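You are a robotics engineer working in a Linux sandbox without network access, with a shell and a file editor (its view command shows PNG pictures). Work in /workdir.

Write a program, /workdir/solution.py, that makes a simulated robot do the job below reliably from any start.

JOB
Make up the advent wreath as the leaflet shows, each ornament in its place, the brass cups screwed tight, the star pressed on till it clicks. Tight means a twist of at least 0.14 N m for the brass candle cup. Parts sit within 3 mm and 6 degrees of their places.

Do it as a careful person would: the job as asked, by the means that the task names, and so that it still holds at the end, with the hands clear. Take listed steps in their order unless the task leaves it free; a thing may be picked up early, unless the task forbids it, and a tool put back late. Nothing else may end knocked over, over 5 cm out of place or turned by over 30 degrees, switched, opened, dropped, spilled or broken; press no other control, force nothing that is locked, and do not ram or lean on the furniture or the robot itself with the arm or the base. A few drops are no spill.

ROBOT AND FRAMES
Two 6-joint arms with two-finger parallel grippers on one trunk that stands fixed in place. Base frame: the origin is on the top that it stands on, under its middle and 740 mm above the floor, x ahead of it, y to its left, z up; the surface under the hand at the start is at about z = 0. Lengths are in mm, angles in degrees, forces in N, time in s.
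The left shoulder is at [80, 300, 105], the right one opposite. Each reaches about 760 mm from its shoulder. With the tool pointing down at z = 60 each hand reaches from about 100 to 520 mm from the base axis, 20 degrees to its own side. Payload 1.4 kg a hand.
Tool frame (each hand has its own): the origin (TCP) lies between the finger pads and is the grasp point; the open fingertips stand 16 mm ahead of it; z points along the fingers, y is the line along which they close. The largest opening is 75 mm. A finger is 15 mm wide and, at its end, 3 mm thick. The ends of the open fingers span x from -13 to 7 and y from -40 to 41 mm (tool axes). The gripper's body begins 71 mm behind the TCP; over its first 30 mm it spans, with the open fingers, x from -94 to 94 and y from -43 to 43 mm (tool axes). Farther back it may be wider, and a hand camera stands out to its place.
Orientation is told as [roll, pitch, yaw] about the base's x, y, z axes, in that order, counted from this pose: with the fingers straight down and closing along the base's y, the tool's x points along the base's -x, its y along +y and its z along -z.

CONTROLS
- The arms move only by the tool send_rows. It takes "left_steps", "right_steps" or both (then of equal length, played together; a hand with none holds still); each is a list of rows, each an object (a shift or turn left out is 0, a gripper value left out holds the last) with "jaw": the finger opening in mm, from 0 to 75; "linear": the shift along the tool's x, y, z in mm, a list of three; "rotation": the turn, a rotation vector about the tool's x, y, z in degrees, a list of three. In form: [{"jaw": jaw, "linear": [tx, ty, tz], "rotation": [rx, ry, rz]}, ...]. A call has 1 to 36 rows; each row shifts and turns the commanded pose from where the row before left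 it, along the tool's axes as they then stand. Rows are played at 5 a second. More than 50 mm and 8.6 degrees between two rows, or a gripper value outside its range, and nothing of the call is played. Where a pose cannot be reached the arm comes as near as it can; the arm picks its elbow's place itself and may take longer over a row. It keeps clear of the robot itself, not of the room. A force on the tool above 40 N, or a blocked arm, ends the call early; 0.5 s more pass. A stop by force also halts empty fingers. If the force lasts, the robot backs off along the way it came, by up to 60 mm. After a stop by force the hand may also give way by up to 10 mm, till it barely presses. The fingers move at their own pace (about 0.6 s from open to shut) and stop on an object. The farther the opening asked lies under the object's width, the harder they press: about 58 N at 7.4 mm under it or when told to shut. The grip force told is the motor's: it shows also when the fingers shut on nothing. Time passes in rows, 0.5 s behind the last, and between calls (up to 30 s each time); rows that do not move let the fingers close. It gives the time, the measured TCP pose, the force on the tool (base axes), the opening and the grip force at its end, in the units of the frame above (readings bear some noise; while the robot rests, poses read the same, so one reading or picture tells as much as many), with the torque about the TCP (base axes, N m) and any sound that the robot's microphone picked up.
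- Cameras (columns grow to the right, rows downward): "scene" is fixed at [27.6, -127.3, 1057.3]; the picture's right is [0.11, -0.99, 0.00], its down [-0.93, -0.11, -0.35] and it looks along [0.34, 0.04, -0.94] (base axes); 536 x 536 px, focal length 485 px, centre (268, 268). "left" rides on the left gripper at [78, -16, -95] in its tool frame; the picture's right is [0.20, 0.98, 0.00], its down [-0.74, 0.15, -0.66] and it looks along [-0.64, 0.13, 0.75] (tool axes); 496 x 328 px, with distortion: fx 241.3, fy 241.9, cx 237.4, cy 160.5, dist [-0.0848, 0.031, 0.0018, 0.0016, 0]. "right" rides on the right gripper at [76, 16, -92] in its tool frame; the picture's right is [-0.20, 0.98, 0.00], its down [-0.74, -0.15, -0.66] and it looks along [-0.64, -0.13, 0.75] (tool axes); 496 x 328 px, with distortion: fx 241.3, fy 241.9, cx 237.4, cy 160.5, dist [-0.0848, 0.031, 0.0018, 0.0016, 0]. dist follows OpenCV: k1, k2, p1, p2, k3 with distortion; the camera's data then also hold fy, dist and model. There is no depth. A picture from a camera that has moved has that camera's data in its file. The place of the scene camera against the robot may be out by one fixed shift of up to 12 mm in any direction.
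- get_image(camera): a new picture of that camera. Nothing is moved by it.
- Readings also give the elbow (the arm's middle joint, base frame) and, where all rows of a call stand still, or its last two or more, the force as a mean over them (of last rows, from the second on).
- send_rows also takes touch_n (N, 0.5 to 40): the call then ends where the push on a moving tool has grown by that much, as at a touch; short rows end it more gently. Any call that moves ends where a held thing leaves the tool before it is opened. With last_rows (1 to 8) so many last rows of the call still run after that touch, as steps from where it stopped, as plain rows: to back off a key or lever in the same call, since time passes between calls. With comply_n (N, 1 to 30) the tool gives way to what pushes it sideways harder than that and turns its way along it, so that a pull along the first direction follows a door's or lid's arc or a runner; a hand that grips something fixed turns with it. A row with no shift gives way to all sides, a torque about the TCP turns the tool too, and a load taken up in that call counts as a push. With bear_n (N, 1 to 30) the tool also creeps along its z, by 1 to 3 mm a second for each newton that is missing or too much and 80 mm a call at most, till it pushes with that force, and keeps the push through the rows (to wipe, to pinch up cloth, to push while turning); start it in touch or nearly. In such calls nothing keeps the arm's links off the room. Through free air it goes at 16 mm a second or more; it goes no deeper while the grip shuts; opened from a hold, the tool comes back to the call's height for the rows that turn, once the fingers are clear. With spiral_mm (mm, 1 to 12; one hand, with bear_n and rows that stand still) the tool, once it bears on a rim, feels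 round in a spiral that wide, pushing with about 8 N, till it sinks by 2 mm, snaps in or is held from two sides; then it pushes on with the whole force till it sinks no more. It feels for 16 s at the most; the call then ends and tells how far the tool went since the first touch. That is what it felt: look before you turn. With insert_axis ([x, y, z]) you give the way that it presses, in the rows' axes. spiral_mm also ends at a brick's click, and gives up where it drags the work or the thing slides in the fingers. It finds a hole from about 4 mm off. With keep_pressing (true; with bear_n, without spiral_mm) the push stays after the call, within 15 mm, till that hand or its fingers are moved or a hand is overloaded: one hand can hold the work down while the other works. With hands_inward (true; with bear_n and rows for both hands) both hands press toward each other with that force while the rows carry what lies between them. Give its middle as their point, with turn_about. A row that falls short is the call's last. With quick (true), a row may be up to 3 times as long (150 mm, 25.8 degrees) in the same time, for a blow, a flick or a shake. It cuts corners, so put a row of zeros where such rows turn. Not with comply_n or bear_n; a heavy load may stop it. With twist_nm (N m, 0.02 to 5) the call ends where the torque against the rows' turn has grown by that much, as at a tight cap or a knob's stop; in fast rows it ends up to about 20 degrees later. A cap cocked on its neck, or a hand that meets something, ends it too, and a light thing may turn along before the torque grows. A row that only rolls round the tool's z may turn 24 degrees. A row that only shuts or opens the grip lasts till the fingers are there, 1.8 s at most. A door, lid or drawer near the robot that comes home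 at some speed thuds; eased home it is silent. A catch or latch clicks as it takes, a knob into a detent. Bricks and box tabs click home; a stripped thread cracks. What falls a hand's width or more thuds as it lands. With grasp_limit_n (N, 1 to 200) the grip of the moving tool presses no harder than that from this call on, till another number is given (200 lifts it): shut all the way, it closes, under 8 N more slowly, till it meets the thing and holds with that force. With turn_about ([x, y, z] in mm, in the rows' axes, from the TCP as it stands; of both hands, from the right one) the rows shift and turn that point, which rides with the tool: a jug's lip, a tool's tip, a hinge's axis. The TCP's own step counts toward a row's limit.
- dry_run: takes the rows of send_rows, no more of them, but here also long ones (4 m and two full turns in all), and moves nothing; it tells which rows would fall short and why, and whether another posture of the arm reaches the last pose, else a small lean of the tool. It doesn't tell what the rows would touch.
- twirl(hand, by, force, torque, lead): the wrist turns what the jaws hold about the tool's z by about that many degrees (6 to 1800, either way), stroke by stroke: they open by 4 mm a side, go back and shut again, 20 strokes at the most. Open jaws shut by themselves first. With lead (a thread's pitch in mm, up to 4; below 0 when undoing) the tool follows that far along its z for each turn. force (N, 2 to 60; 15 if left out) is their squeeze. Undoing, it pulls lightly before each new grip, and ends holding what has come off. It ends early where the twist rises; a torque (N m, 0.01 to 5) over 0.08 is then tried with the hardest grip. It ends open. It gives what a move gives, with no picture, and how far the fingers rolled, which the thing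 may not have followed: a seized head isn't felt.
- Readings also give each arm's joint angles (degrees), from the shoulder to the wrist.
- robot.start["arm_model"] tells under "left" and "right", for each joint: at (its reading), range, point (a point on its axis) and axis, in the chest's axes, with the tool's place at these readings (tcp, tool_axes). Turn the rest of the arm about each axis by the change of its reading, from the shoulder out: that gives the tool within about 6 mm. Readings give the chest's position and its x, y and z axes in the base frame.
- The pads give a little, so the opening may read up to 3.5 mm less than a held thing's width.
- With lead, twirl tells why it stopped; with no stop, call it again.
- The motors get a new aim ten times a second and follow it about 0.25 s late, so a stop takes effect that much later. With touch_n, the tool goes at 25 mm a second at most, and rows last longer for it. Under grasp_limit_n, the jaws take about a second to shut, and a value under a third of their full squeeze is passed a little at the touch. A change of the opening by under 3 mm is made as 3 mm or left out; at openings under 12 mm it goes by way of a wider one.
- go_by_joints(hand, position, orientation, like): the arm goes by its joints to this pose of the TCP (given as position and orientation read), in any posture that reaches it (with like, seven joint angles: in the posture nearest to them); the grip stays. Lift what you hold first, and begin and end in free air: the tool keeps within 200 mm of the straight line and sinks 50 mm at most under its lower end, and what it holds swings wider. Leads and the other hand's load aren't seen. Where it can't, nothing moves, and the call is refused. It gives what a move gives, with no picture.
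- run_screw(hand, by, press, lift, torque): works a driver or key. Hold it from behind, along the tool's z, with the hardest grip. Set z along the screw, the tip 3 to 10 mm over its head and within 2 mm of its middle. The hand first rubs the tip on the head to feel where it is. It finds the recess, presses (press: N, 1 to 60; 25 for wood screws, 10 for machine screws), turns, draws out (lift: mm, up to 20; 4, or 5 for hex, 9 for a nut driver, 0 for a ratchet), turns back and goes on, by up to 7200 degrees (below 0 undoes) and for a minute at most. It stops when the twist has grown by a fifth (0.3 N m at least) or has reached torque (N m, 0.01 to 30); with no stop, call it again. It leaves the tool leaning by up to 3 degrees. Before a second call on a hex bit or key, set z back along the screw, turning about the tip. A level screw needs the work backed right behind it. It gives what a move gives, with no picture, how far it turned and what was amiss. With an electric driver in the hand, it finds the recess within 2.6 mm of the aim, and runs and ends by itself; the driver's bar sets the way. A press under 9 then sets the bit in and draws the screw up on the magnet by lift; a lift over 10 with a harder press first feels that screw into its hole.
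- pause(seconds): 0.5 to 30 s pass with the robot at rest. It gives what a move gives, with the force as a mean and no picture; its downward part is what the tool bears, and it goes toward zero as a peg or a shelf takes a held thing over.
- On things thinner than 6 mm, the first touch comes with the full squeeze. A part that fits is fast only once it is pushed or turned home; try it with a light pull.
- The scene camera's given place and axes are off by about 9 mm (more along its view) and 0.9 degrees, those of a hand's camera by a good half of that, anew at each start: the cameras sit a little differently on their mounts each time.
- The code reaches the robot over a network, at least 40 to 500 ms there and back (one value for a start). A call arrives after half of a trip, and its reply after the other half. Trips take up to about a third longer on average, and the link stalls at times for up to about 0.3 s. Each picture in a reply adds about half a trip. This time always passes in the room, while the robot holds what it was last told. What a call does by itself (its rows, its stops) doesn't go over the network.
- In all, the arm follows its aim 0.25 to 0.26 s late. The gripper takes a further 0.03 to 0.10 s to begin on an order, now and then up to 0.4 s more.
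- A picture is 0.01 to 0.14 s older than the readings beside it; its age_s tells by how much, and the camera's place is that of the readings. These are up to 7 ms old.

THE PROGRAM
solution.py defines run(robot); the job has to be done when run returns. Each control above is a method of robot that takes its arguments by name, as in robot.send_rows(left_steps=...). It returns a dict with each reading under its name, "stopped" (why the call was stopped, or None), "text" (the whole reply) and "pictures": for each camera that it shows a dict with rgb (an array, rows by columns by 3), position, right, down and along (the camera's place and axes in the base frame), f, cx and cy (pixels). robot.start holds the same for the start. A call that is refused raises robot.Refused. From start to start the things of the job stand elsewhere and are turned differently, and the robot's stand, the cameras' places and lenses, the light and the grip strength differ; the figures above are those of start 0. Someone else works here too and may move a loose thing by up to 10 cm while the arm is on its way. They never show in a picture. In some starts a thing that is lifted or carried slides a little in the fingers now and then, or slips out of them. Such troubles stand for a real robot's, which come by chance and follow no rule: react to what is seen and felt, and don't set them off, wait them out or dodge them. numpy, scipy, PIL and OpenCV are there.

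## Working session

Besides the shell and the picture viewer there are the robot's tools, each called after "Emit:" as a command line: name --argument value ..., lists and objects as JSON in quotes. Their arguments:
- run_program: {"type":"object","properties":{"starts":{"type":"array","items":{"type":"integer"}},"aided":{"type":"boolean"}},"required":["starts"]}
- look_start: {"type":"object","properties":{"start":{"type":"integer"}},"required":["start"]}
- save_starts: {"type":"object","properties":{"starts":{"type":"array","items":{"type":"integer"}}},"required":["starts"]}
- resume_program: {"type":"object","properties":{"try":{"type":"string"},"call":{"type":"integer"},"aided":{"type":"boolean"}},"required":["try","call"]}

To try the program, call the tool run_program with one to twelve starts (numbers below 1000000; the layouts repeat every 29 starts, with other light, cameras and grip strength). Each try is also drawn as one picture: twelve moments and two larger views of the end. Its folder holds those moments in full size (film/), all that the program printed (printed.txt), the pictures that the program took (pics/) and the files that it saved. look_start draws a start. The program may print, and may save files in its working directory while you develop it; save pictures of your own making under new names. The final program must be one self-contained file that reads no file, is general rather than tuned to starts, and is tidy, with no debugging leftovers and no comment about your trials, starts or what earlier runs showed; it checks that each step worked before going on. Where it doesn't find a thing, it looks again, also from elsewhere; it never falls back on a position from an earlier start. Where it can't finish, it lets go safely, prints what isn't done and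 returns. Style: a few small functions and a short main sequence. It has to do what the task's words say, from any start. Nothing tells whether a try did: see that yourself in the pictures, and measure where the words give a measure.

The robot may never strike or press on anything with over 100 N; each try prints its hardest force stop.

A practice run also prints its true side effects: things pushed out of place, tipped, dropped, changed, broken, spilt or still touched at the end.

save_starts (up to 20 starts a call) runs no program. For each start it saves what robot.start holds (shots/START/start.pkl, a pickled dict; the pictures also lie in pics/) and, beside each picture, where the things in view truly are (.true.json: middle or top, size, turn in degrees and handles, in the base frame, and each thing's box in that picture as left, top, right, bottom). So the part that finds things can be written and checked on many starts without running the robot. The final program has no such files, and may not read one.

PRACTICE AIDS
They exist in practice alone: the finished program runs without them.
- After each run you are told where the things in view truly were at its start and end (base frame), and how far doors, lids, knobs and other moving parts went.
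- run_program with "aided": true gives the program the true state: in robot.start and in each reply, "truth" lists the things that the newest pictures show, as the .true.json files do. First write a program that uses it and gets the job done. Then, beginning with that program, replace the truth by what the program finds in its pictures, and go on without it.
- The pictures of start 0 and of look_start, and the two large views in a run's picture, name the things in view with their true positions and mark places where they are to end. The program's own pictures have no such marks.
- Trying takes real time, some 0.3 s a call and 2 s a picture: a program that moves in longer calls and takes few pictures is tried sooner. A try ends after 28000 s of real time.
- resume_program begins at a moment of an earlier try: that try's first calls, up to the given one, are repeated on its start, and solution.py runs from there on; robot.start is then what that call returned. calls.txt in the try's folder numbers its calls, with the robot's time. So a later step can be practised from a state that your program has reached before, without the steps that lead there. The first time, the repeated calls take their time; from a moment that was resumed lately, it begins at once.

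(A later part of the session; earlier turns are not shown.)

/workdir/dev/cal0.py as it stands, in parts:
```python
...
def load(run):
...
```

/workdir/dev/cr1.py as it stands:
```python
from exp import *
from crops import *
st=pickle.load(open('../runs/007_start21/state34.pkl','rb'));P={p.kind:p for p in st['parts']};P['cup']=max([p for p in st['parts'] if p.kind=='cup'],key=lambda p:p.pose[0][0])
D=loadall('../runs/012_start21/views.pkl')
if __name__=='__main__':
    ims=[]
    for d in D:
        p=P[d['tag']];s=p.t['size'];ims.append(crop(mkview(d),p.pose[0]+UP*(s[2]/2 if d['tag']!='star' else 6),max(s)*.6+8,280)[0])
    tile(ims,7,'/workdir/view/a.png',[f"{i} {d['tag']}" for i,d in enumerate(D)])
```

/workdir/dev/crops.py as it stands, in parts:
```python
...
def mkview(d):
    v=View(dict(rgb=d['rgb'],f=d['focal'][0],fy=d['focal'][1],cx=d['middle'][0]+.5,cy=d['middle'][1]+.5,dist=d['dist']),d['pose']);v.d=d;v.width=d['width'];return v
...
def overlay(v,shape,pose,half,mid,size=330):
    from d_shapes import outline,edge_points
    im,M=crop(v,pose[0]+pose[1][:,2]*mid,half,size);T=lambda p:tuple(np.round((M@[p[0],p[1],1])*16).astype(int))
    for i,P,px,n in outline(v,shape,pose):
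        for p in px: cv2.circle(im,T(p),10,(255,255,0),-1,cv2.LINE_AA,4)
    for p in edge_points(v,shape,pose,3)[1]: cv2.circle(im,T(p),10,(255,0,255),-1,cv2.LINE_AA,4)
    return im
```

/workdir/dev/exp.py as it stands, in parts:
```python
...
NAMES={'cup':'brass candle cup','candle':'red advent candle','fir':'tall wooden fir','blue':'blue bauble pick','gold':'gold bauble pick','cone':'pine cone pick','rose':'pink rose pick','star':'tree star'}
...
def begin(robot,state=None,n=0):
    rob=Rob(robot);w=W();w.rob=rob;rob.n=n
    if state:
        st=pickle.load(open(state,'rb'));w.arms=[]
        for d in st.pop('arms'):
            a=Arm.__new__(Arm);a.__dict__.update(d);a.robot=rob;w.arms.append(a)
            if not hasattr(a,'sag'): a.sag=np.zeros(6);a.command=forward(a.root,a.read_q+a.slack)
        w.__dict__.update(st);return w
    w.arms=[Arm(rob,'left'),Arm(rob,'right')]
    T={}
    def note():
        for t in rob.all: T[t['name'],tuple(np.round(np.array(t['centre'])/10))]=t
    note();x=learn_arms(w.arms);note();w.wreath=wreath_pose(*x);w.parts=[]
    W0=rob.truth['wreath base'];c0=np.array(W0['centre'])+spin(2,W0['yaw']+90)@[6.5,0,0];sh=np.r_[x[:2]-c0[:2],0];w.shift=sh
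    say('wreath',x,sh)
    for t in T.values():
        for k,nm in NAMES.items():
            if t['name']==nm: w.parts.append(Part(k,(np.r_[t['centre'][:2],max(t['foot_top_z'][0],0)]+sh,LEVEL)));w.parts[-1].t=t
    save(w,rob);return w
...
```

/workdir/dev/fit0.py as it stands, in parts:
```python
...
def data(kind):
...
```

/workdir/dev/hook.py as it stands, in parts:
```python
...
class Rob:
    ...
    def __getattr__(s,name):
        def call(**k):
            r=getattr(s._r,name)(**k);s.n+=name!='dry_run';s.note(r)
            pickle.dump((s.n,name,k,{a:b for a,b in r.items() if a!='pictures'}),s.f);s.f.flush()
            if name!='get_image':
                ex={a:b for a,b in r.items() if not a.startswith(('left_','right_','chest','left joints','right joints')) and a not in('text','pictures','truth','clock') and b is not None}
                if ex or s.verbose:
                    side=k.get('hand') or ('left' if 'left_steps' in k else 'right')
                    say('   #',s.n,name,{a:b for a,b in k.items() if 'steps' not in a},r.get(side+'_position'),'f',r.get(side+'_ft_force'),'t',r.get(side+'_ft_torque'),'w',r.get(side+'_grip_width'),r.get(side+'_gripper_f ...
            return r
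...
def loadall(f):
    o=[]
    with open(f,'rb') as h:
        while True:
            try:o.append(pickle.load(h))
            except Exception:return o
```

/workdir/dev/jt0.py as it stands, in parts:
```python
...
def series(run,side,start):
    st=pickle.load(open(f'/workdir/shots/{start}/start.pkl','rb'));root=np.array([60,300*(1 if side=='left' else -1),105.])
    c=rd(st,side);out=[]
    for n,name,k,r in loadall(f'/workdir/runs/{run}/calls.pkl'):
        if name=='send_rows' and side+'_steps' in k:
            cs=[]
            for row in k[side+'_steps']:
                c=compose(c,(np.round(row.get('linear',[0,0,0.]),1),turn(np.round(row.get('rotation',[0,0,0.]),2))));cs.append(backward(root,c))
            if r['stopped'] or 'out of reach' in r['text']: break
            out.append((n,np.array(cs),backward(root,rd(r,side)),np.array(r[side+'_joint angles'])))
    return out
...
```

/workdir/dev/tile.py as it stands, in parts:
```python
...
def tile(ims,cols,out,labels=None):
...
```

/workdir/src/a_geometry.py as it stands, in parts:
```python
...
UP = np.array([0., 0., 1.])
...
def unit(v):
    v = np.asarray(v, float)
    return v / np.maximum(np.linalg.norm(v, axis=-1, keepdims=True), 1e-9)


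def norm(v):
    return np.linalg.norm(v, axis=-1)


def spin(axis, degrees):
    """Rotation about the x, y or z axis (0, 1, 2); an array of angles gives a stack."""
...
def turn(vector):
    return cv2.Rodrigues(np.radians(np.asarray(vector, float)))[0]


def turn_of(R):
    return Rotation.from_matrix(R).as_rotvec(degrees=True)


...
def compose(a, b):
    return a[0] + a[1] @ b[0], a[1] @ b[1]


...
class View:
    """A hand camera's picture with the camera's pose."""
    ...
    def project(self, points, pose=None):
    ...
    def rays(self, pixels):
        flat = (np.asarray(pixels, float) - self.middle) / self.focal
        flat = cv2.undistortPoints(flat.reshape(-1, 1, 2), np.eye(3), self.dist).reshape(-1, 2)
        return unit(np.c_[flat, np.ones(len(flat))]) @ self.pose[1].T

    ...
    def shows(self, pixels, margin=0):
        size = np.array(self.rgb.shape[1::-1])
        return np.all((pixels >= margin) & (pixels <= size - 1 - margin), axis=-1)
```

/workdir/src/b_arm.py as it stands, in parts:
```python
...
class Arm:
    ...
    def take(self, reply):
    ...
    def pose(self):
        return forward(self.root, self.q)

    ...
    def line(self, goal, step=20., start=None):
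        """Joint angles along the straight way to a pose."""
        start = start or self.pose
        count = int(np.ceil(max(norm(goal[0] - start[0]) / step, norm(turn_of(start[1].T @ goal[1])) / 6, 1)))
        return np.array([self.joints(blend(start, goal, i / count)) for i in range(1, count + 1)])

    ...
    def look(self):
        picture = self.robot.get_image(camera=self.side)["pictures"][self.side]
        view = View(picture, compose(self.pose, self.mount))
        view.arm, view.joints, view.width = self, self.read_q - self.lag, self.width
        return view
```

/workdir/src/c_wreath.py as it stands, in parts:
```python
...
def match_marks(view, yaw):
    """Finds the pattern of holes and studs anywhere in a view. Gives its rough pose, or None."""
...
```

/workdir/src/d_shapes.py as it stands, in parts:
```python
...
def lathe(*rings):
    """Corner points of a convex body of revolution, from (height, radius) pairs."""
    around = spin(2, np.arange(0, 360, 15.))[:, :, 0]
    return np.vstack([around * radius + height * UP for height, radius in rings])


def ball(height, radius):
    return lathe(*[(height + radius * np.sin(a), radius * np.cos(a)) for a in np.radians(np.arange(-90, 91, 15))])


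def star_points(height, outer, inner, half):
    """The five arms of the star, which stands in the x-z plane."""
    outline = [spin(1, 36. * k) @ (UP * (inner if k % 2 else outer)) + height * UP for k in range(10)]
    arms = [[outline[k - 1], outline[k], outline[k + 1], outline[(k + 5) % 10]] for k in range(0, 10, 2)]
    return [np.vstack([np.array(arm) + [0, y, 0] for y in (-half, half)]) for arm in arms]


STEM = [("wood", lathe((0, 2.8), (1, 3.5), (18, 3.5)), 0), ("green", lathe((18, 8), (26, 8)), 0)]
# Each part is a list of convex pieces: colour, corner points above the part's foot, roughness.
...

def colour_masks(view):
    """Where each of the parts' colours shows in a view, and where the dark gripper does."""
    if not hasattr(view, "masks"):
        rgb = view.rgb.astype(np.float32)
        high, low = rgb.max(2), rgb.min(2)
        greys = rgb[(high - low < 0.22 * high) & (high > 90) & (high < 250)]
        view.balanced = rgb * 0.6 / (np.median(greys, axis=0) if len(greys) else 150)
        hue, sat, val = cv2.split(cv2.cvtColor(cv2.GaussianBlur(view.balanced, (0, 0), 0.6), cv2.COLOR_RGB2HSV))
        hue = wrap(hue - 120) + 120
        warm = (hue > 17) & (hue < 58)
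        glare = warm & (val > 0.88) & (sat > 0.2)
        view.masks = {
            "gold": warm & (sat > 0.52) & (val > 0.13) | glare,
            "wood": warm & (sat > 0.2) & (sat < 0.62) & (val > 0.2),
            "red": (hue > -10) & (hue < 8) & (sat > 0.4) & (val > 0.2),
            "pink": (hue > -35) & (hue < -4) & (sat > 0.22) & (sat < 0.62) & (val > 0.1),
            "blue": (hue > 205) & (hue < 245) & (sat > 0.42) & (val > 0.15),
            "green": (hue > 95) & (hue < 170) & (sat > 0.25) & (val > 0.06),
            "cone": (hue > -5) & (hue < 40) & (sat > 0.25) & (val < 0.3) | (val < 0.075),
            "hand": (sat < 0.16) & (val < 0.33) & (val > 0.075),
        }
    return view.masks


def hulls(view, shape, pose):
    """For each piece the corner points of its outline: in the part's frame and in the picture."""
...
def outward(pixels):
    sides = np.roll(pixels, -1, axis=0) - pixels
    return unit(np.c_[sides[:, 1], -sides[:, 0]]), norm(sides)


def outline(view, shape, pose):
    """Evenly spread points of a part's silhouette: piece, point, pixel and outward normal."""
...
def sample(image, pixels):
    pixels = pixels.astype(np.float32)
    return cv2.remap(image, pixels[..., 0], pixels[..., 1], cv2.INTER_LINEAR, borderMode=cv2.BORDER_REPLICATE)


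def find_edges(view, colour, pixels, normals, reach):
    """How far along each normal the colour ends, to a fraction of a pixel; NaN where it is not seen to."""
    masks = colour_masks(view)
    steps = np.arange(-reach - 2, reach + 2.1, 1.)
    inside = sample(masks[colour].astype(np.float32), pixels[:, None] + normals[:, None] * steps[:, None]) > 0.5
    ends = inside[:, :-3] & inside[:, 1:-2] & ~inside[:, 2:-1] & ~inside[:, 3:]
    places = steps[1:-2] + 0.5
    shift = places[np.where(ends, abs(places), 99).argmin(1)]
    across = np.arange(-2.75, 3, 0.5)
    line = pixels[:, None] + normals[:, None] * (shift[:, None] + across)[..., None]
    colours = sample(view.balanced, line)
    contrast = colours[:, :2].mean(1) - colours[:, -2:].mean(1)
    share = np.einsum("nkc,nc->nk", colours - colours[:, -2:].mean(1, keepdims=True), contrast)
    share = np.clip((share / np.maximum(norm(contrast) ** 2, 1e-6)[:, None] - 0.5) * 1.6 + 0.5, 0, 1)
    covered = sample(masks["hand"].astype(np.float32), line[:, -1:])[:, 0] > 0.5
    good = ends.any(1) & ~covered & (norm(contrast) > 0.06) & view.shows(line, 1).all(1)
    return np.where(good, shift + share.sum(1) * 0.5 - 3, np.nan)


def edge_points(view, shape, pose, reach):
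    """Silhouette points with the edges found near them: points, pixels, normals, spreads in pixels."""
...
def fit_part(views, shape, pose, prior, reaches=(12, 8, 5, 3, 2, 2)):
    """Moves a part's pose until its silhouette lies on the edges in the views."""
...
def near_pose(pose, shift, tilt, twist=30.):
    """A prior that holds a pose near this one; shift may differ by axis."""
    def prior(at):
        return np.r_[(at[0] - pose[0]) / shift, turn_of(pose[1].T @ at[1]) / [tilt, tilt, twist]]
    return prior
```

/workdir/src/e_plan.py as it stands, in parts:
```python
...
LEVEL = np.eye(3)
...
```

View /workdir/view/a.png

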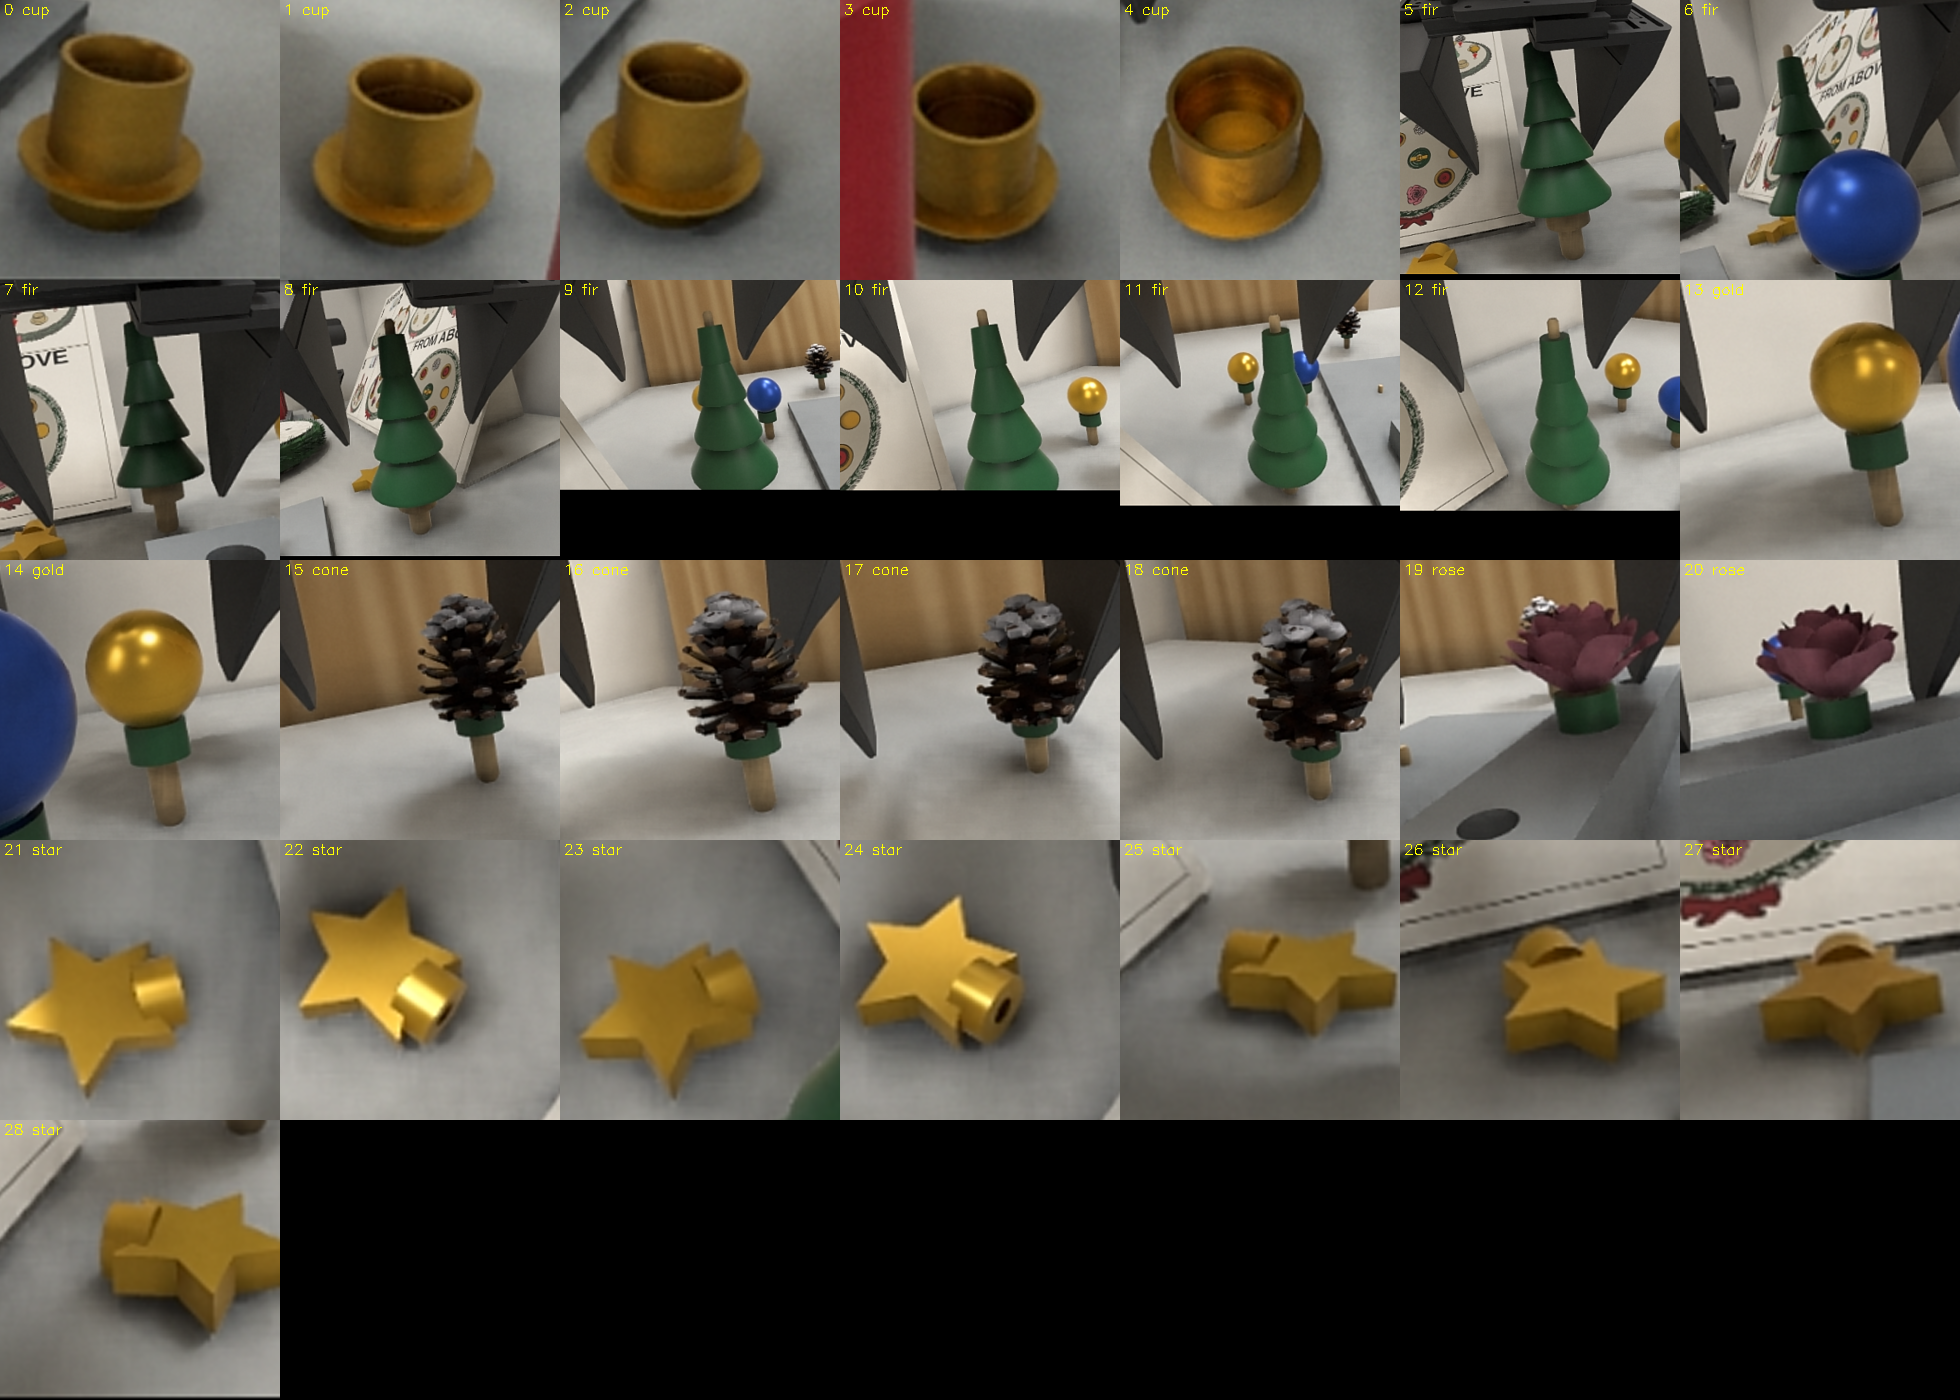

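```bash
cd /workdir/dev; cat > shp.py <<'E'
from cr1 import *
import d_shapes
def fitshape(make,th0,sig,views,poses,reaches=(4,3,2,2),pos=3.,tilt=1.):
    th=np.array(th0,float);poses=list(poses);P0=list(poses);n=len(th)
    for reach in reaches:
        sh=make(*th);E=[]
        for v,p in zip(views,poses):
            e=[]
            for i,P,px,nr in outline(v,sh,p):
                if len(P):
                    s=find_edges(v,sh[i][0],px,nr,reach);ok=~np.isnan(s)
                    if ok.any(): e.append((i,(px+nr*s[:,None])[ok]))
            E.append(e)
        def P(x,k): s=x[n+6*k:n+6*k+6];return P0[k][0]+s[:3],turn(s[3:])@P0[k][1]
        cache={}
        def res(x):
            sh=make(*x[:n]);o=[(x[:n]-th0)/sig,(x[n:].reshape(-1,6)/[pos,pos,pos,tilt,tilt,tilt]).ravel()]
            for k,v in enumerate(views):
                key=(k,x[:n].tobytes(),x[n+6*k:n+6*k+6].tobytes())
                if key not in cache:
                    H=hulls(v,sh,P(x,k));r=[np.zeros(0)]
                    for i,px in E[k]:
                        nr,_=outward(H[i][1]);r.append((px@nr.T-(H[i][1]*nr).sum(1)).max(1)/.4)
                    cache[key]=np.concatenate(r)
                o.append(cache[key])
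            return np.concatenate(o)
        x0=np.r_[th,np.concatenate([np.r_[p[0]-q[0],turn_of(p[1]@q[1].T)] for p,q in zip(poses,P0)])]
        r=least_squares(lambda y:res(y-100),x0+100,loss='soft_l1',max_nfev=12,diff_step=2e-4);x=r.x-100;th=x[:n];poses=[P(x,k) for k in range(len(views))]
    print(np.round(th,2),'rms px',round(np.sqrt(np.mean(res(x)**2))*.4,2),'shifts',np.array([p[0]-q[0] for p,q in zip(poses,P0)]).round(1).tolist())
    return th,poses
def start(kind,make,th,idx,pose=None,tw=30):
    vs=[mkview(D[i]) for i in idx];p=pose or P[kind].pose
    f=fit_part(vs,make(*th),p,near_pose(p,10,1 if pose is None else 10,tw),(30,20,14,10,8,5,3,2,2));print(kind,f[0]-p[0],turn_of(f[1]))
    return vs,[f]*len(vs)
if __name__=='__main__':
    ims=[]
    cup=lambda rs,zs,rs2,zf0,zf1,rb,rt:[("gold",lathe((0,rs),(zs,rs2)),0),("gold",lathe((zs,rs2),(zf0,19),(zf1,19)),0),("gold",lathe((zf1,rb),(30,rt)),0)]
    th=[11.5,6,11.5,9,10,13.5,13.5];vs,ps=start('cup',cup,th,[0,1,2,3,4]);th,ps=fitshape(cup,th,2.,vs,ps)
    ims+=[overlay(vs[i],cup(*th),ps[i],24,15,400) for i in(0,2,4)]
    fir=lambda rp,z1,rt,z2,r2,z3,r3,r3t,z4,r4,r4t,z5,r5,r5t,z6,r6,rq,rbot:[("wood",lathe((0,rp-1),(1,rp),(z1,rp)),0),("wood",lathe((z1,rt),(z2,rt)),0),("green",lathe((z2,rbot),(z2+2,23),(z3,r3t)),0),("green",lathe((z3,r3),(z3+2,r3),(z4,r4t)),0),("green",lathe((z4,r4),(z4+2,r4),(z5,r5t)),0),("green",lathe((z5,r5),(z6,r6)),0),("wood",lathe((z6,rq),(113,rq),(114,rq-1)),0)]
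    th=[5.5,18,10,28,23,46,18,12,66,13,9,86,7,7,106,6,2.5,23];vs,ps=start('fir',fir,th,[5,7,8,9,10,11,12]);th,ps=fitshape(fir,th,2.,vs,ps)
    ims+=[overlay(vs[i],fir(*th),ps[i],64,57,400) for i in(0,2,4)]
    bau=lambda rp,z1,rc,z2,zb:[("wood",lathe((0,rp-.8),(1,rp),(z1,rp)),0),("green",lathe((z1,rc),(z2,rc)),0),("gold",ball(zb,15),0)]
    th=[3.5,18,8,26,41];vs,ps=start('gold',bau,th,[13,14]);th,ps=fitshape(bau,th,2.,vs,ps)
    ims+=[overlay(vs[i],bau(*th),ps[i],34,28,400) for i in(0,)]
    star=lambda rs,zs,h,ro,ri,half:[("gold",lathe((0,rs),(zs,rs)),0)]+[("gold",a,0) for a in star_points(h,ro,ri,half)]
    t=P['star'].t;R=spin(2,t['yaw'])@spin(0,97);print(t);
    R=spin(2,t['yaw'])@spin(0,-97);R=R if R[0,2]>0 else spin(2,t['yaw'])@spin(0,97)
    p=(np.array(t['centre'])+st['shift']-R[:,2]*18,R)
    th=[7,10,18,18,8,4];vs,ps=start('star',star,th,[21,22,23,24,25,26,27,28],p);th,ps=fitshape(star,th,2.,vs,ps)
    ims+=[overlay(vs[i],star(*th),ps[i],24,18,400) for i in(0,3,4)]
    tile(ims,5,'/workdir/view/a.png')
E
time python shp.py
```

```text
cup [-5.11  2.53 -1.06] [ 2.78 -0.58 26.69]
[ 9.96  6.   11.5   9.29 10.27 13.49 13.14] rms px 0.57 shifts [[-1.3, 1.0, 0.8], [5.2, 0.1, -1.4], [-0.9, 1.6, -0.8], [5.7, -1.6, -4.0], [-0.0, -0.2, -0.3]]
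fir [-13.42  -5.69  -0.52] [ -1.29   0.81 -14.94]
[  5.54  17.06  10.74  28.2   23.    47.93  17.83  12.59  67.41  12.82   9.86  87.25   7.86   6.87 105.75   6.52   2.5   22.08] rms px 0.39 shifts [[0.2, -0.1, -1.3], [0.5, 0.5, -1.1], [2.3, 1.8, -3.1], [-0.5, 0.7, -1.0], [1.0, -0.4, -0.9], [-0.4, -0.3, -1.9], [1.3, -0.8, -1.7]]
gold [-15.08  -7.03  -2.29] [-1.42  0.24 26.43]
[ 3.87 17.41  7.95 25.25 40.77] rms px 0.42 shifts [[0.0, -0.3, 0.2], [1.9, 0.7, -0.5]]
{'name': 'tree star', 'centre': [441.0, -125.0, 6.0], 'size': [34.0, 14.0, 36.0], 'yaw': -88.0, 'tilt': 97, 'foot_top_z': [-3.0, 15.0]}
star [-2.73 -4.76 -2.49] [-71.24  63.71 -69.86]
[ 5.81 10.02 21.66 20.17  4.5   7.46] rms px 1.38 shifts [[-2.1, 0.1, 1.2], [-1.1, -1.1, 1.7], [-0.7, 0.9, -3.0], [-3.7, -1.2, -1.6], [-1.8, 4.0, -0.4], [-7.5, 0.1, 0.2], [-4.1, -1.8, -3.2], [-1.0, -5.5, -5.1]]
real	0m8.246s
user	0m14.058s
sys	0m0.122s
```

View /workdir/view/a.png

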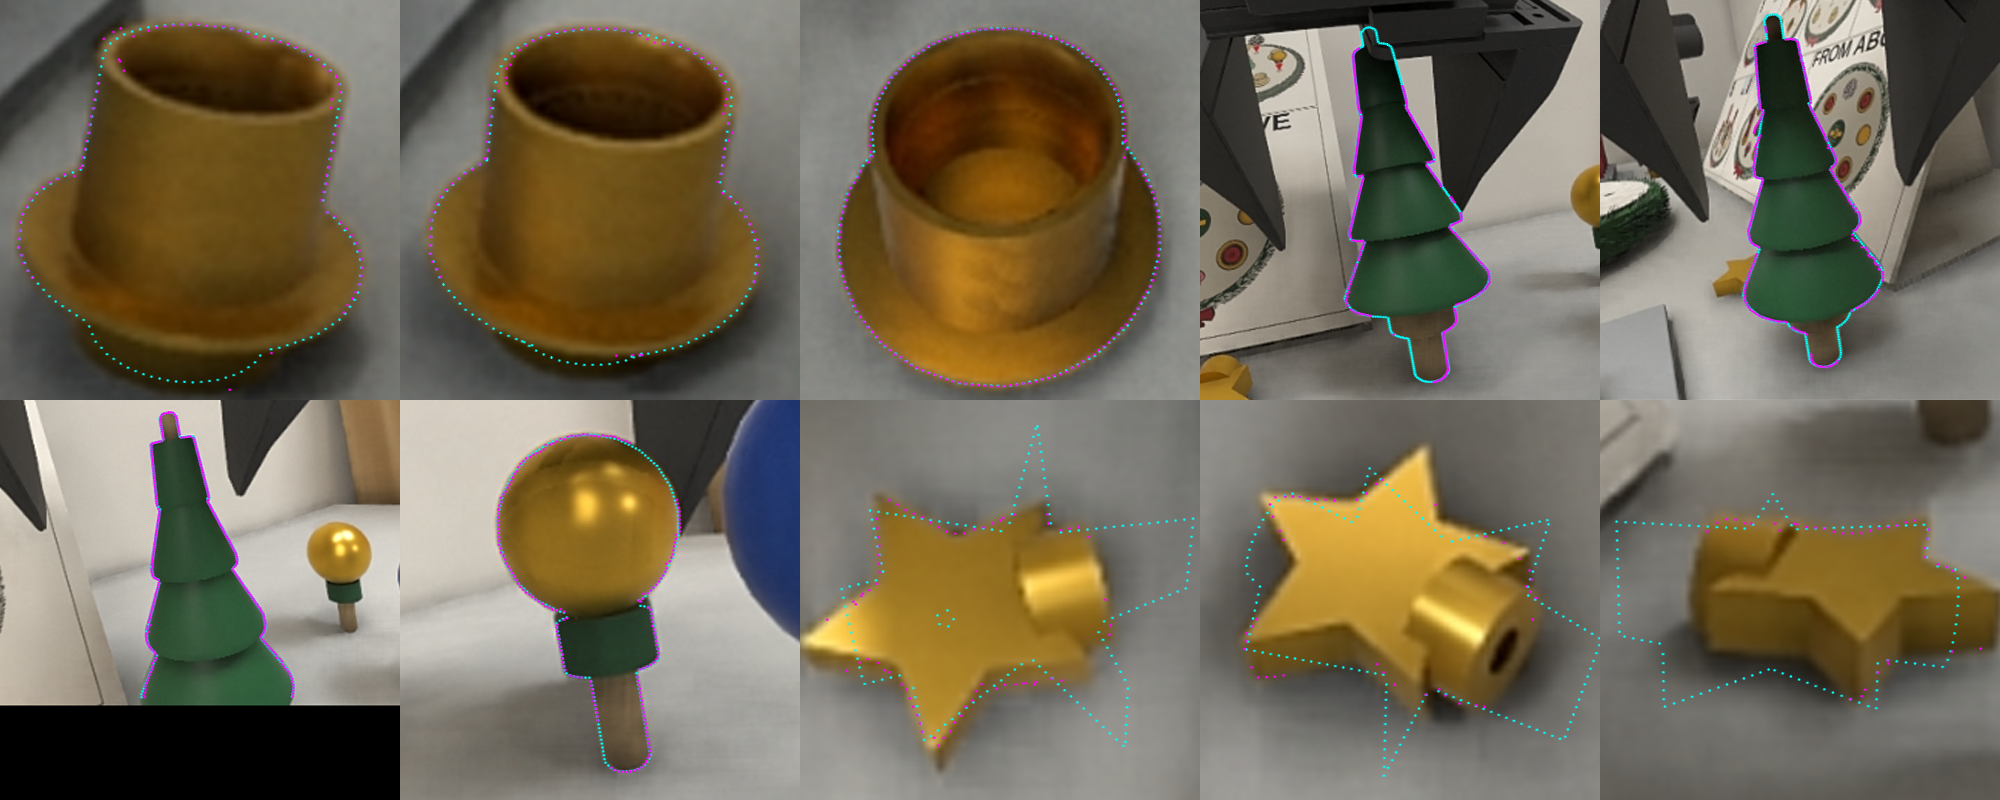

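```bash
cd /workdir/dev; sed -i 's/"gold": warm \& (sat > 0.52) \& (val > 0.13) | glare/"gold": warm \& (sat > 0.52) \& (val > 0.07) | glare/' ../src/d_shapes.py; cat > shp2.py <<'E'
from shp import *
ims=[]
cup=lambda rs,zf0,zf1,rb,rt,zc:[("gold",lathe((0,rs),(9,rs)),0),("gold",lathe((zf0,19),(zf1,19)),0),("gold",lathe((zf1,rb),(30-zc,rt),(30,rt-zc)),0)]
th=[13,9.3,10.3,13.3,13.3,.3];vs,ps=start('cup',cup,th,[0,1,2,3,4]);ps=[fit_part([v],cup(*th),p,near_pose(p,6,2),(8,5,3,2)) for v,p in zip(vs,ps)]
print([(p[0]-P['cup'].pose[0]).round(1).tolist() for p in ps])
st7=pickle.load(open('../runs/007_start21/state57.pkl','rb'));held=st7['arms'][0]['held'][1]
for d in loadall('../runs/007_start21/views.pkl')[4:5]+loadall('../runs/011_start21/views.pkl')[1:2]:
    vs.append(mkview(d));ps.append(compose(d['tool'],held))
th,ps=fitshape(cup,th,np.array([2,2,2,2,2,.2]),vs,ps,pos=5,tilt=2)
ims+=[overlay(vs[i],cup(*th),ps[i],24,15,400) for i in(0,1,4,5,6)]
star=lambda rs,zs,h,ro,ri,half:[("gold",lathe((0,rs),(zs,rs)),0)]+[("gold",a,0) for a in star_points(h,ro,ri,half)]
t=P['star'].t;R=spin(2,t['yaw'])@spin(0,97);R=R if R[0,2]<0 else spin(2,t['yaw'])@spin(0,-97)
print(R)
p=(np.array(t['centre'])+st['shift']+[-14,-5,0]-R[:,2]*18,R)
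th=[7,10,18,18,8,4];vs,ps=start('star',star,th,[21,22,23,24,25,26,27,28],p,10);ps=[fit_part([v],star(*th),p,near_pose(p,4,2,2),(8,5,3,2)) for v,p in zip(vs,ps)];th,ps=fitshape(star,th,np.array([2,2,2,.02,2,2]),vs,ps)
ims+=[overlay(vs[i],star(*th),ps[i],24,18,400) for i in(0,3,4,5,7)]
tile(ims,5,'/workdir/view/a.png')
E
time python shp2.py
```

```text
cup [-5.22  2.12 -0.62] [ 2.21  0.29 13.5 ]
[[-6.4, 3.7, -0.3], [-0.2, 2.7, -2.3], [-5.9, 3.7, -1.6], [-0.2, 1.2, -4.3], [-5.1, 2.2, -1.3]]
[15.01  8.95 10.28 13.56 13.16  0.25] rms px 0.52 shifts [[-0.1, 0.3, -0.0], [0.6, 0.0, -0.2], [-0.1, 0.6, -0.3], [1.5, -0.5, -1.3], [-0.0, -0.3, -0.1], [-0.3, 0.2, 2.4], [-0.5, -0.0, 1.9]]
[[ 0.03 -0.12 -0.99]
 [-1.   -0.   -0.03]
 [ 0.    0.99 -0.12]]
star [ 3.64  0.54 -0.74] [ 73.45 -73.26 -64.57]
[ 7.22  9.99 18.01 18.    8.61  4.15] rms px 0.61 shifts [[0.2, 0.8, -2.4], [-0.0, 0.3, -1.5], [0.3, 0.8, -1.4], [-0.9, 0.7, -1.9], [0.2, -0.4, -0.6], [-0.1, 0.3, -0.1], [1.0, -0.1, -0.3], [0.3, -0.9, -0.8]]
real	0m4.425s
user	0m7.278s
sys	0m0.179s
```

View /workdir/view/a.png

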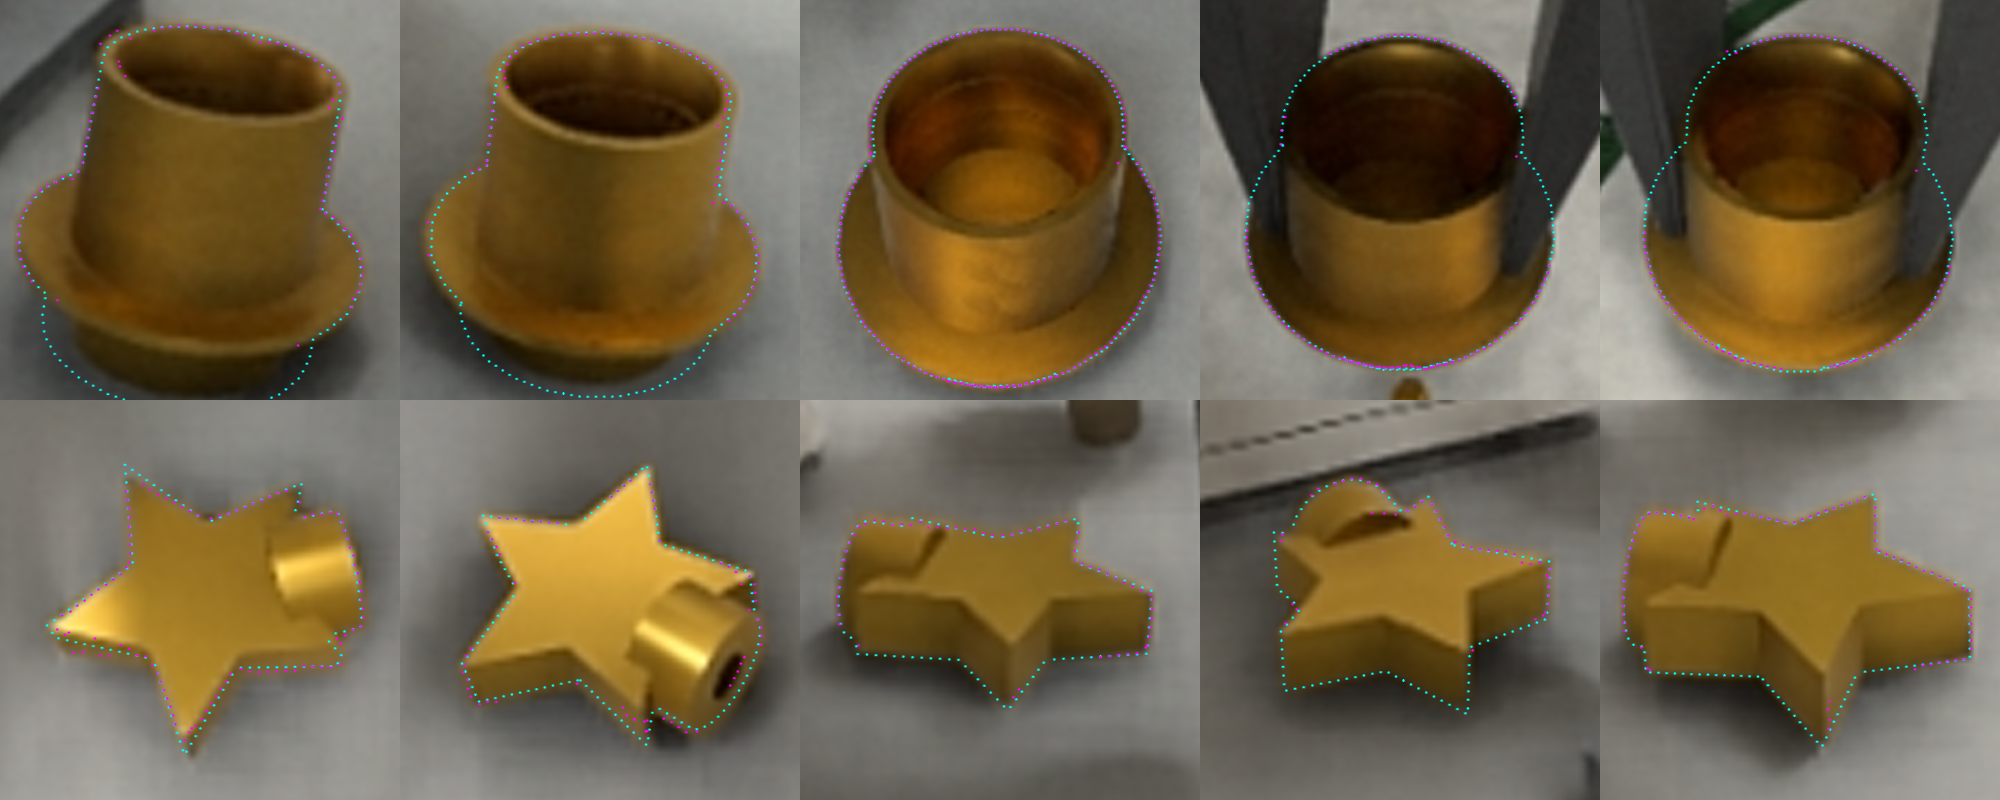

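```bash
cd /workdir/dev; cat > edge0.py <<'E'
from cr1 import *
def prof(d,pt,span=14):
    g=d['rgb'].astype(float)
    return g
# straight finger edge against a plain ground: pooled profile
for run,i in(('007_start21',1),('006_start1',3),('006_start23',3)):
    d=loadall(f'../runs/{run}/views.pkl')[i];v=mkview(d);g=d['rgb'].astype(float)
    w=d['width']/2;out=[]
    for s in(-1,1):
        A=v.project(np.array([[6.5,s*w,5.],[6.5,s*w,-25]]),d['mount']);r0,r1=int(A[0,1]),int(A[1,1])
        rows=np.arange(r0,r1);X=[];prof=[]
        for r in rows:
            c=int(np.interp(r,A[:,1],A[:,0]));seg=g[r,c-14:c+15,1];gr=abs(np.gradient(ndimage.gaussian_filter1d(seg,1.2)));k=gr.argmax();lo,hi=max(k-3,0),k+4
            X.append(c-14+(gr[lo:hi]*np.arange(29)[lo:hi]).sum()/gr[lo:hi].sum())
        fit=np.polyval(np.polyfit(rows,X,2),rows);ok=abs(fit-X)<.3
        if ok.mean()<.7: continue
        xs=np.concatenate([np.arange(int(f)-6,int(f)+7)-f for f in fit[ok]]);ys=np.concatenate([g[r,int(f)-6:int(f)+7] for r,f in zip(rows[ok],fit[ok])])
        b=np.round(xs*2);print(run,s,[int(ys[b==k,1].mean()) for k in range(-9,10)])
E
python edge0.py
```

```text
(no output)
```

```bash
cd /workdir/dev; cat > edge0.py <<'E'
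from cr1 import *
import d_shapes
for run,tag in(('006_start21','blue'),('006_start1','blue'),('006_start23','blue')):
    ds=[d for d in loadall(f'../runs/{run}/views.pkl') if d['tag']==tag]
    if not ds: continue
    d=ds[0];v=mkview(d);m=colour_masks(v)['blue'];lab,n=ndimage.label(m);k=np.bincount(lab.ravel())[1:].argmax()+1
    m=ndimage.binary_fill_holes(lab==k);c=max(cv2.findContours(m.astype(np.uint8),0,1)[0],key=len)[:,0];c=c[c[:,1]>np.percentile(c[:,1],30)]
    r=v.rays(c);ax=unit(np.linalg.lstsq(r,np.ones(len(r)),rcond=None)[0]);a0=np.arccos(r@ax).mean()
    yy,xx=np.mgrid[:328,:496];px=np.c_[xx.ravel(),yy.ravel()];sel=(norm(px-c.mean(0))<50)&(px[:,1]>ndimage.center_of_mass(m)[0]);px=px[sel]
    t=(np.arccos(v.rays(px)@ax)-a0)*255;b=np.round(t*2);g=d['rgb'][px[:,1],px[:,0]].astype(float)
    for ch in range(3): print(run,'rgb'[ch],[int(np.median(g[b==k,ch])) for k in range(-9,12)])
E
python edge0.py
```

```text
006_start21 r [37, 38, 39, 40, 41, 44, 47, 50, 55, 63, 77, 97, 120, 124, 133, 137, 145, 128, 146, 143, 136]
006_start21 g [63, 64, 64, 64, 64, 66, 67, 69, 70, 76, 88, 103, 124, 120, 129, 136, 143, 124, 144, 138, 131]
006_start21 b [134, 134, 133, 133, 133, 132, 131, 130, 128, 126, 126, 131, 142, 126, 128, 133, 134, 116, 139, 128, 124]
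006_start1 r [30, 31, 31, 33, 36, 37, 42, 47, 52, 61, 73, 80, 100, 99, 117, 105, 119, 104, 116, 113, 124]
006_start1 g [54, 54, 54, 55, 57, 57, 61, 62, 69, 73, 84, 89, 109, 102, 120, 110, 121, 106, 119, 114, 126]
006_start1 b [118, 119, 117, 118, 118, 116, 119, 114, 118, 116, 121, 118, 129, 114, 128, 114, 124, 109, 120, 114, 126]
006_start23 r [33, 30, 34, 35, 38, 39, 44, 46, 51, 54, 68, 77, 102, 120, 133, 146, 148, 150, 152, 149, 150]
006_start23 g [51, 49, 51, 53, 54, 54, 57, 59, 60, 62, 74, 82, 106, 121, 134, 142, 144, 148, 149, 147, 147]
006_start23 b [100, 100, 100, 101, 100, 102, 99, 102, 98, 95, 105, 108, 123, 134, 139, 146, 141, 143, 143, 143, 142]
```

```bash
cd /workdir/dev; python - <<'E'
s=open('../src/d_shapes.py').read()
a=s.index('STEM = [');b=s.index('def colour_masks')
s=s[:a]+'''STEM = [("wood", lathe((0, 3), (1, 4), (17.6, 4)), 0), ("green", lathe((17.6, 8), (25.6, 8)), 0)]
# Each part is a list of convex pieces: colour, corner points above the part's foot, roughness.
SHAPES = {
    "cup": [("gold", lathe((0, 12), (9, 12)), 0), ("gold", lathe((9, 19), (10.2, 19)), 0),
            ("gold", lathe((10.2, 13.5), (29.7, 13.3), (30, 13)), 0)],
    "candle": [("red", lathe((0, 10.5), (84, 10.5), (93, 1)), 0)],
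    "fir": [("wood", lathe((0, 4.5), (1, 5.5), (17.6, 5.5)), 0), ("wood", lathe((17.6, 10.7), (28, 10.7)), 0),
            ("green", lathe((28.2, 22), (30.2, 23), (48, 12.6)), 0), ("green", lathe((48, 17.8), (50, 17.8), (67.5, 9.9)), 0),
            ("green", lathe((67.5, 12.8), (69.5, 12.8), (87.3, 6.9)), 0), ("green", lathe((87.3, 7.9), (106, 6.5)), 0),
            ("wood", lathe((106, 2.5), (113, 2.5), (114, 1.5)), 0)],
    "star": [("gold", lathe((0, 7), (10, 7)), 0)] + [("gold", arm, 0) for arm in star_points(18, 18, 8.5, 4)],
    "blue": STEM + [("blue", ball(41, 15), 0)],
    "gold": STEM + [("gold", ball(41, 15), 0)],
    "cone": STEM + [("cone", lathe((24, 8), (29, 14), (37, 16), (46, 14), (55, 10), (61, 5)), 1.5)],
    "rose": STEM + [("pink", lathe((26, 7), (31, 13), (39, 17), (45, 13), (48, 6)), 2)],
}
GAMMA=[1.]


'''+s[b:]
s=s.replace("colours = sample(view.balanced, line)","colours = sample(view.balanced ** GAMMA[0], line)").replace("(norm(contrast) > 0.06)","(norm(contrast) > 0.03)").replace('''    covered = sample(masks["hand"].astype(np.float32), line[:, -1:])[:, 0] > 0.5
''','''    covered = sample(masks["hand"].astype(np.float32), line[:, -1:])[:, 0] > 0.5
''')
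open('../src/d_shapes.py','w').write(s)
E
cat > gam0.py <<'E'
from fit0 import *
import d_shapes,cr1
sets=[(k,vs,p) for k in('blue','gold','cup','fir') for vs,p,t in data(k)]+[('cup',[mkview(d) for d in cr1.D[:5]],cr1.P['cup'].pose[0])]
for kind,vs,p in sets:
    o=[]
    for g in(1,1.6,2.2):
        GAMMA[0]=g;pose=(p,np.eye(3));sh=SHAPES[kind];f=fit_part(vs,sh,pose,near_pose(pose,10,1),(25,20,14,10,8,5,3,2,2))
        S=[fit_part([v],sh,f,near_pose(f,10,.5),(5,3,2,2))[0] for v in vs];h=UP*(20 if kind=='cup' else 45)
        A=sum(np.eye(3)-np.outer(unit(s+h-v.pose[0]),unit(s+h-v.pose[0])) for s,v in zip(S,vs));b=sum((np.eye(3)-np.outer(unit(s+h-v.pose[0]),unit(s+h-v.pose[0])))@s for s,v in zip(S,vs));X=np.linalg.solve(A,b)
        dd=[(s-X)@unit(s+h-v.pose[0]) for s,v in zip(S,vs)];o.append('%.1f±%.1f'%(np.mean(dd),np.std(dd)))
    print(kind,len(vs),o,X-p)
E
python gam0.py
```

```text
blue 4 ['3.9±0.5', '3.4±0.6', '2.9±0.7'] [-13.05  -6.08  -1.86]
blue 6 ['4.6±0.9', '3.8±0.9', '3.2±0.9'] [-9.61 -2.55  0.06]
blue 4 ['5.5±0.7', '4.8±0.7', '4.1±0.7'] [-13.85  -2.7    1.52]
gold 2 ['4.6±0.2', '3.6±0.3', '3.0±0.4'] [-12.86  -7.64  -2.56]
gold 6 ['4.8±1.0', '3.9±0.9', '3.2±0.9'] [-14.17  -4.52   0.26]
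gold 4 ['7.2±0.5', '6.2±0.4', '6.1±0.4'] [-12.02  -1.96   1.58]
cup 5 ['2.7±0.6', '2.0±0.5', '1.7±0.6'] [-6.11  3.66  1.95]
fir 3 ['1.8±0.4', '1.1±0.3', '0.9±0.3'] [-11.29  -7.48  -2.48]
fir 3 ['1.7±0.2', '1.2±0.3', '0.8±0.3'] [-9.77 -7.04 -1.86]
fir 5 ['3.6±0.5', '3.0±0.6', '2.0±0.5'] [-14.23  -6.13   0.54]
cup 5 ['4.1±1.7', '3.7±1.9', '3.3±2.1'] [-5.48  1.42  0.53]
```

```bash
cd /workdir/dev; python - <<'E'
s=open('../src/d_shapes.py').read()
s=s.replace("GAMMA=[1.]\n","").replace("sample(view.balanced ** GAMMA[0], line)","sample(view.balanced, line) ** 2.2")
open('../src/d_shapes.py','w').write(s)
E
ls ../runs/006_start21/pics | head -5; cat ../runs/006_start21/pics/$(ls ../runs/006_start21/pics | sed -n 1p) | cut -c1-600
cat > cal3.py <<'E'
from exp import *
from crops import *
import glob,json,os
def learnviews(run,start):
    st=pickle.load(open(f'/workdir/shots/{start}/start.pkl','rb'))
    class Rb: start=st
    arms={s:Arm(Rb,s) for s in('left','right')};out=[]
    files=sorted(f for f in glob.glob(f'../runs/{run}/pics/*.png') if not os.path.basename(f).startswith('000'));k=0
    for n,name,kw,r in loadall(f'../runs/{run}/calls.pkl'):
        if n>34:break
        if name=='get_image':
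            a=arms[kw['camera']];j=json.load(open(files[k][:-4]+'.json'));j['rgb']=cv2.imread(files[k])[:,:,::-1].copy();k+=1
            v=View(j,compose(a.pose,a.mount));v.arm=a;v.joints=a.read_q-a.lag;out.append(v)
        else: arms['left' if 'left_steps' in kw else 'right'].take(r)
    return out
if __name__=='__main__':
  OBS={}
  for start,runs in((21,['006_start21','012_start21']),(1,['006_start1']),(23,['006_start23'])):
    obs=[]
    for v in learnviews(runs[0],start):
        if match_marks(v,0): obs.append(dict(side=v.arm.sign,q=v.joints,v=(v.focal,v.middle,v.dist),marks=v.marks))
    for run in runs:
      for d in loadall(f'../runs/{run}/views.pkl'):
        v=mkview(d);pts=[];W0=d['truth'][0]
        for t in d['truth']:
            k=[k for k,n in NAMES.items() if n==t['name'] and k in('blue','gold','cup','fir')]
            if not k or t['tilt']>1: continue
            k=k[0];p=np.r_[t['centre'][:2],t['foot_top_z'][0]];ref=UP*{'cup':20,'fir':75}.get(k,41)
            if norm(p-v.pose[0])>260 or not v.shows(v.project(p+ref),25): continue
            p0=(p+([-9,-7,0] if d['side']=='right' else [-3,0,0]),LEVEL);f=fit_part([v],SHAPES[k],p0,near_pose(p0,10,1),(20,14,10,8,5,3,2,2))
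            n=len(edge_points(v,SHAPES[k],f,1)[0]);N=sum(len(x[1]) for x in outline(v,SHAPES[k],f))
            if n>.6*N: pts.append((p+ref,v.project(f[0]+f[1]@ref)))
        if pts: obs.append(dict(side=1 if d['side']=='left' else -1,q=d['joints'],v=(v.focal,v.middle,v.dist),pts=pts))
    W0=[t for t in d['truth'] if 'wreath base' in t['name']][0];OBS[start]=obs,W0;print(start,len(obs),sum(len(o.get('pts',[])) for o in obs))
  pickle.dump(OBS,open('obs.pkl','wb'))
E
python cal3.py
```

```text
000_left.json
000_left.png
000_right.json
000_right.png
000_scene.json
{"position": [319.0, 280.8, 212.5], "right": [-0.204, 0.979, -0.0026], "down": [0.7487, 0.1577, 0.6439], "along": [0.6308, 0.1295, -0.7651], "f": 241.3, "cx": 237.4, "cy": 160.5, "fy": 241.9, "dist": [-0.0848, 0.031, 0.0018, 0.0016, 0], "model": "radial", "age_s": 0.015}
21 47 53
1 29 15
23 28 18
```

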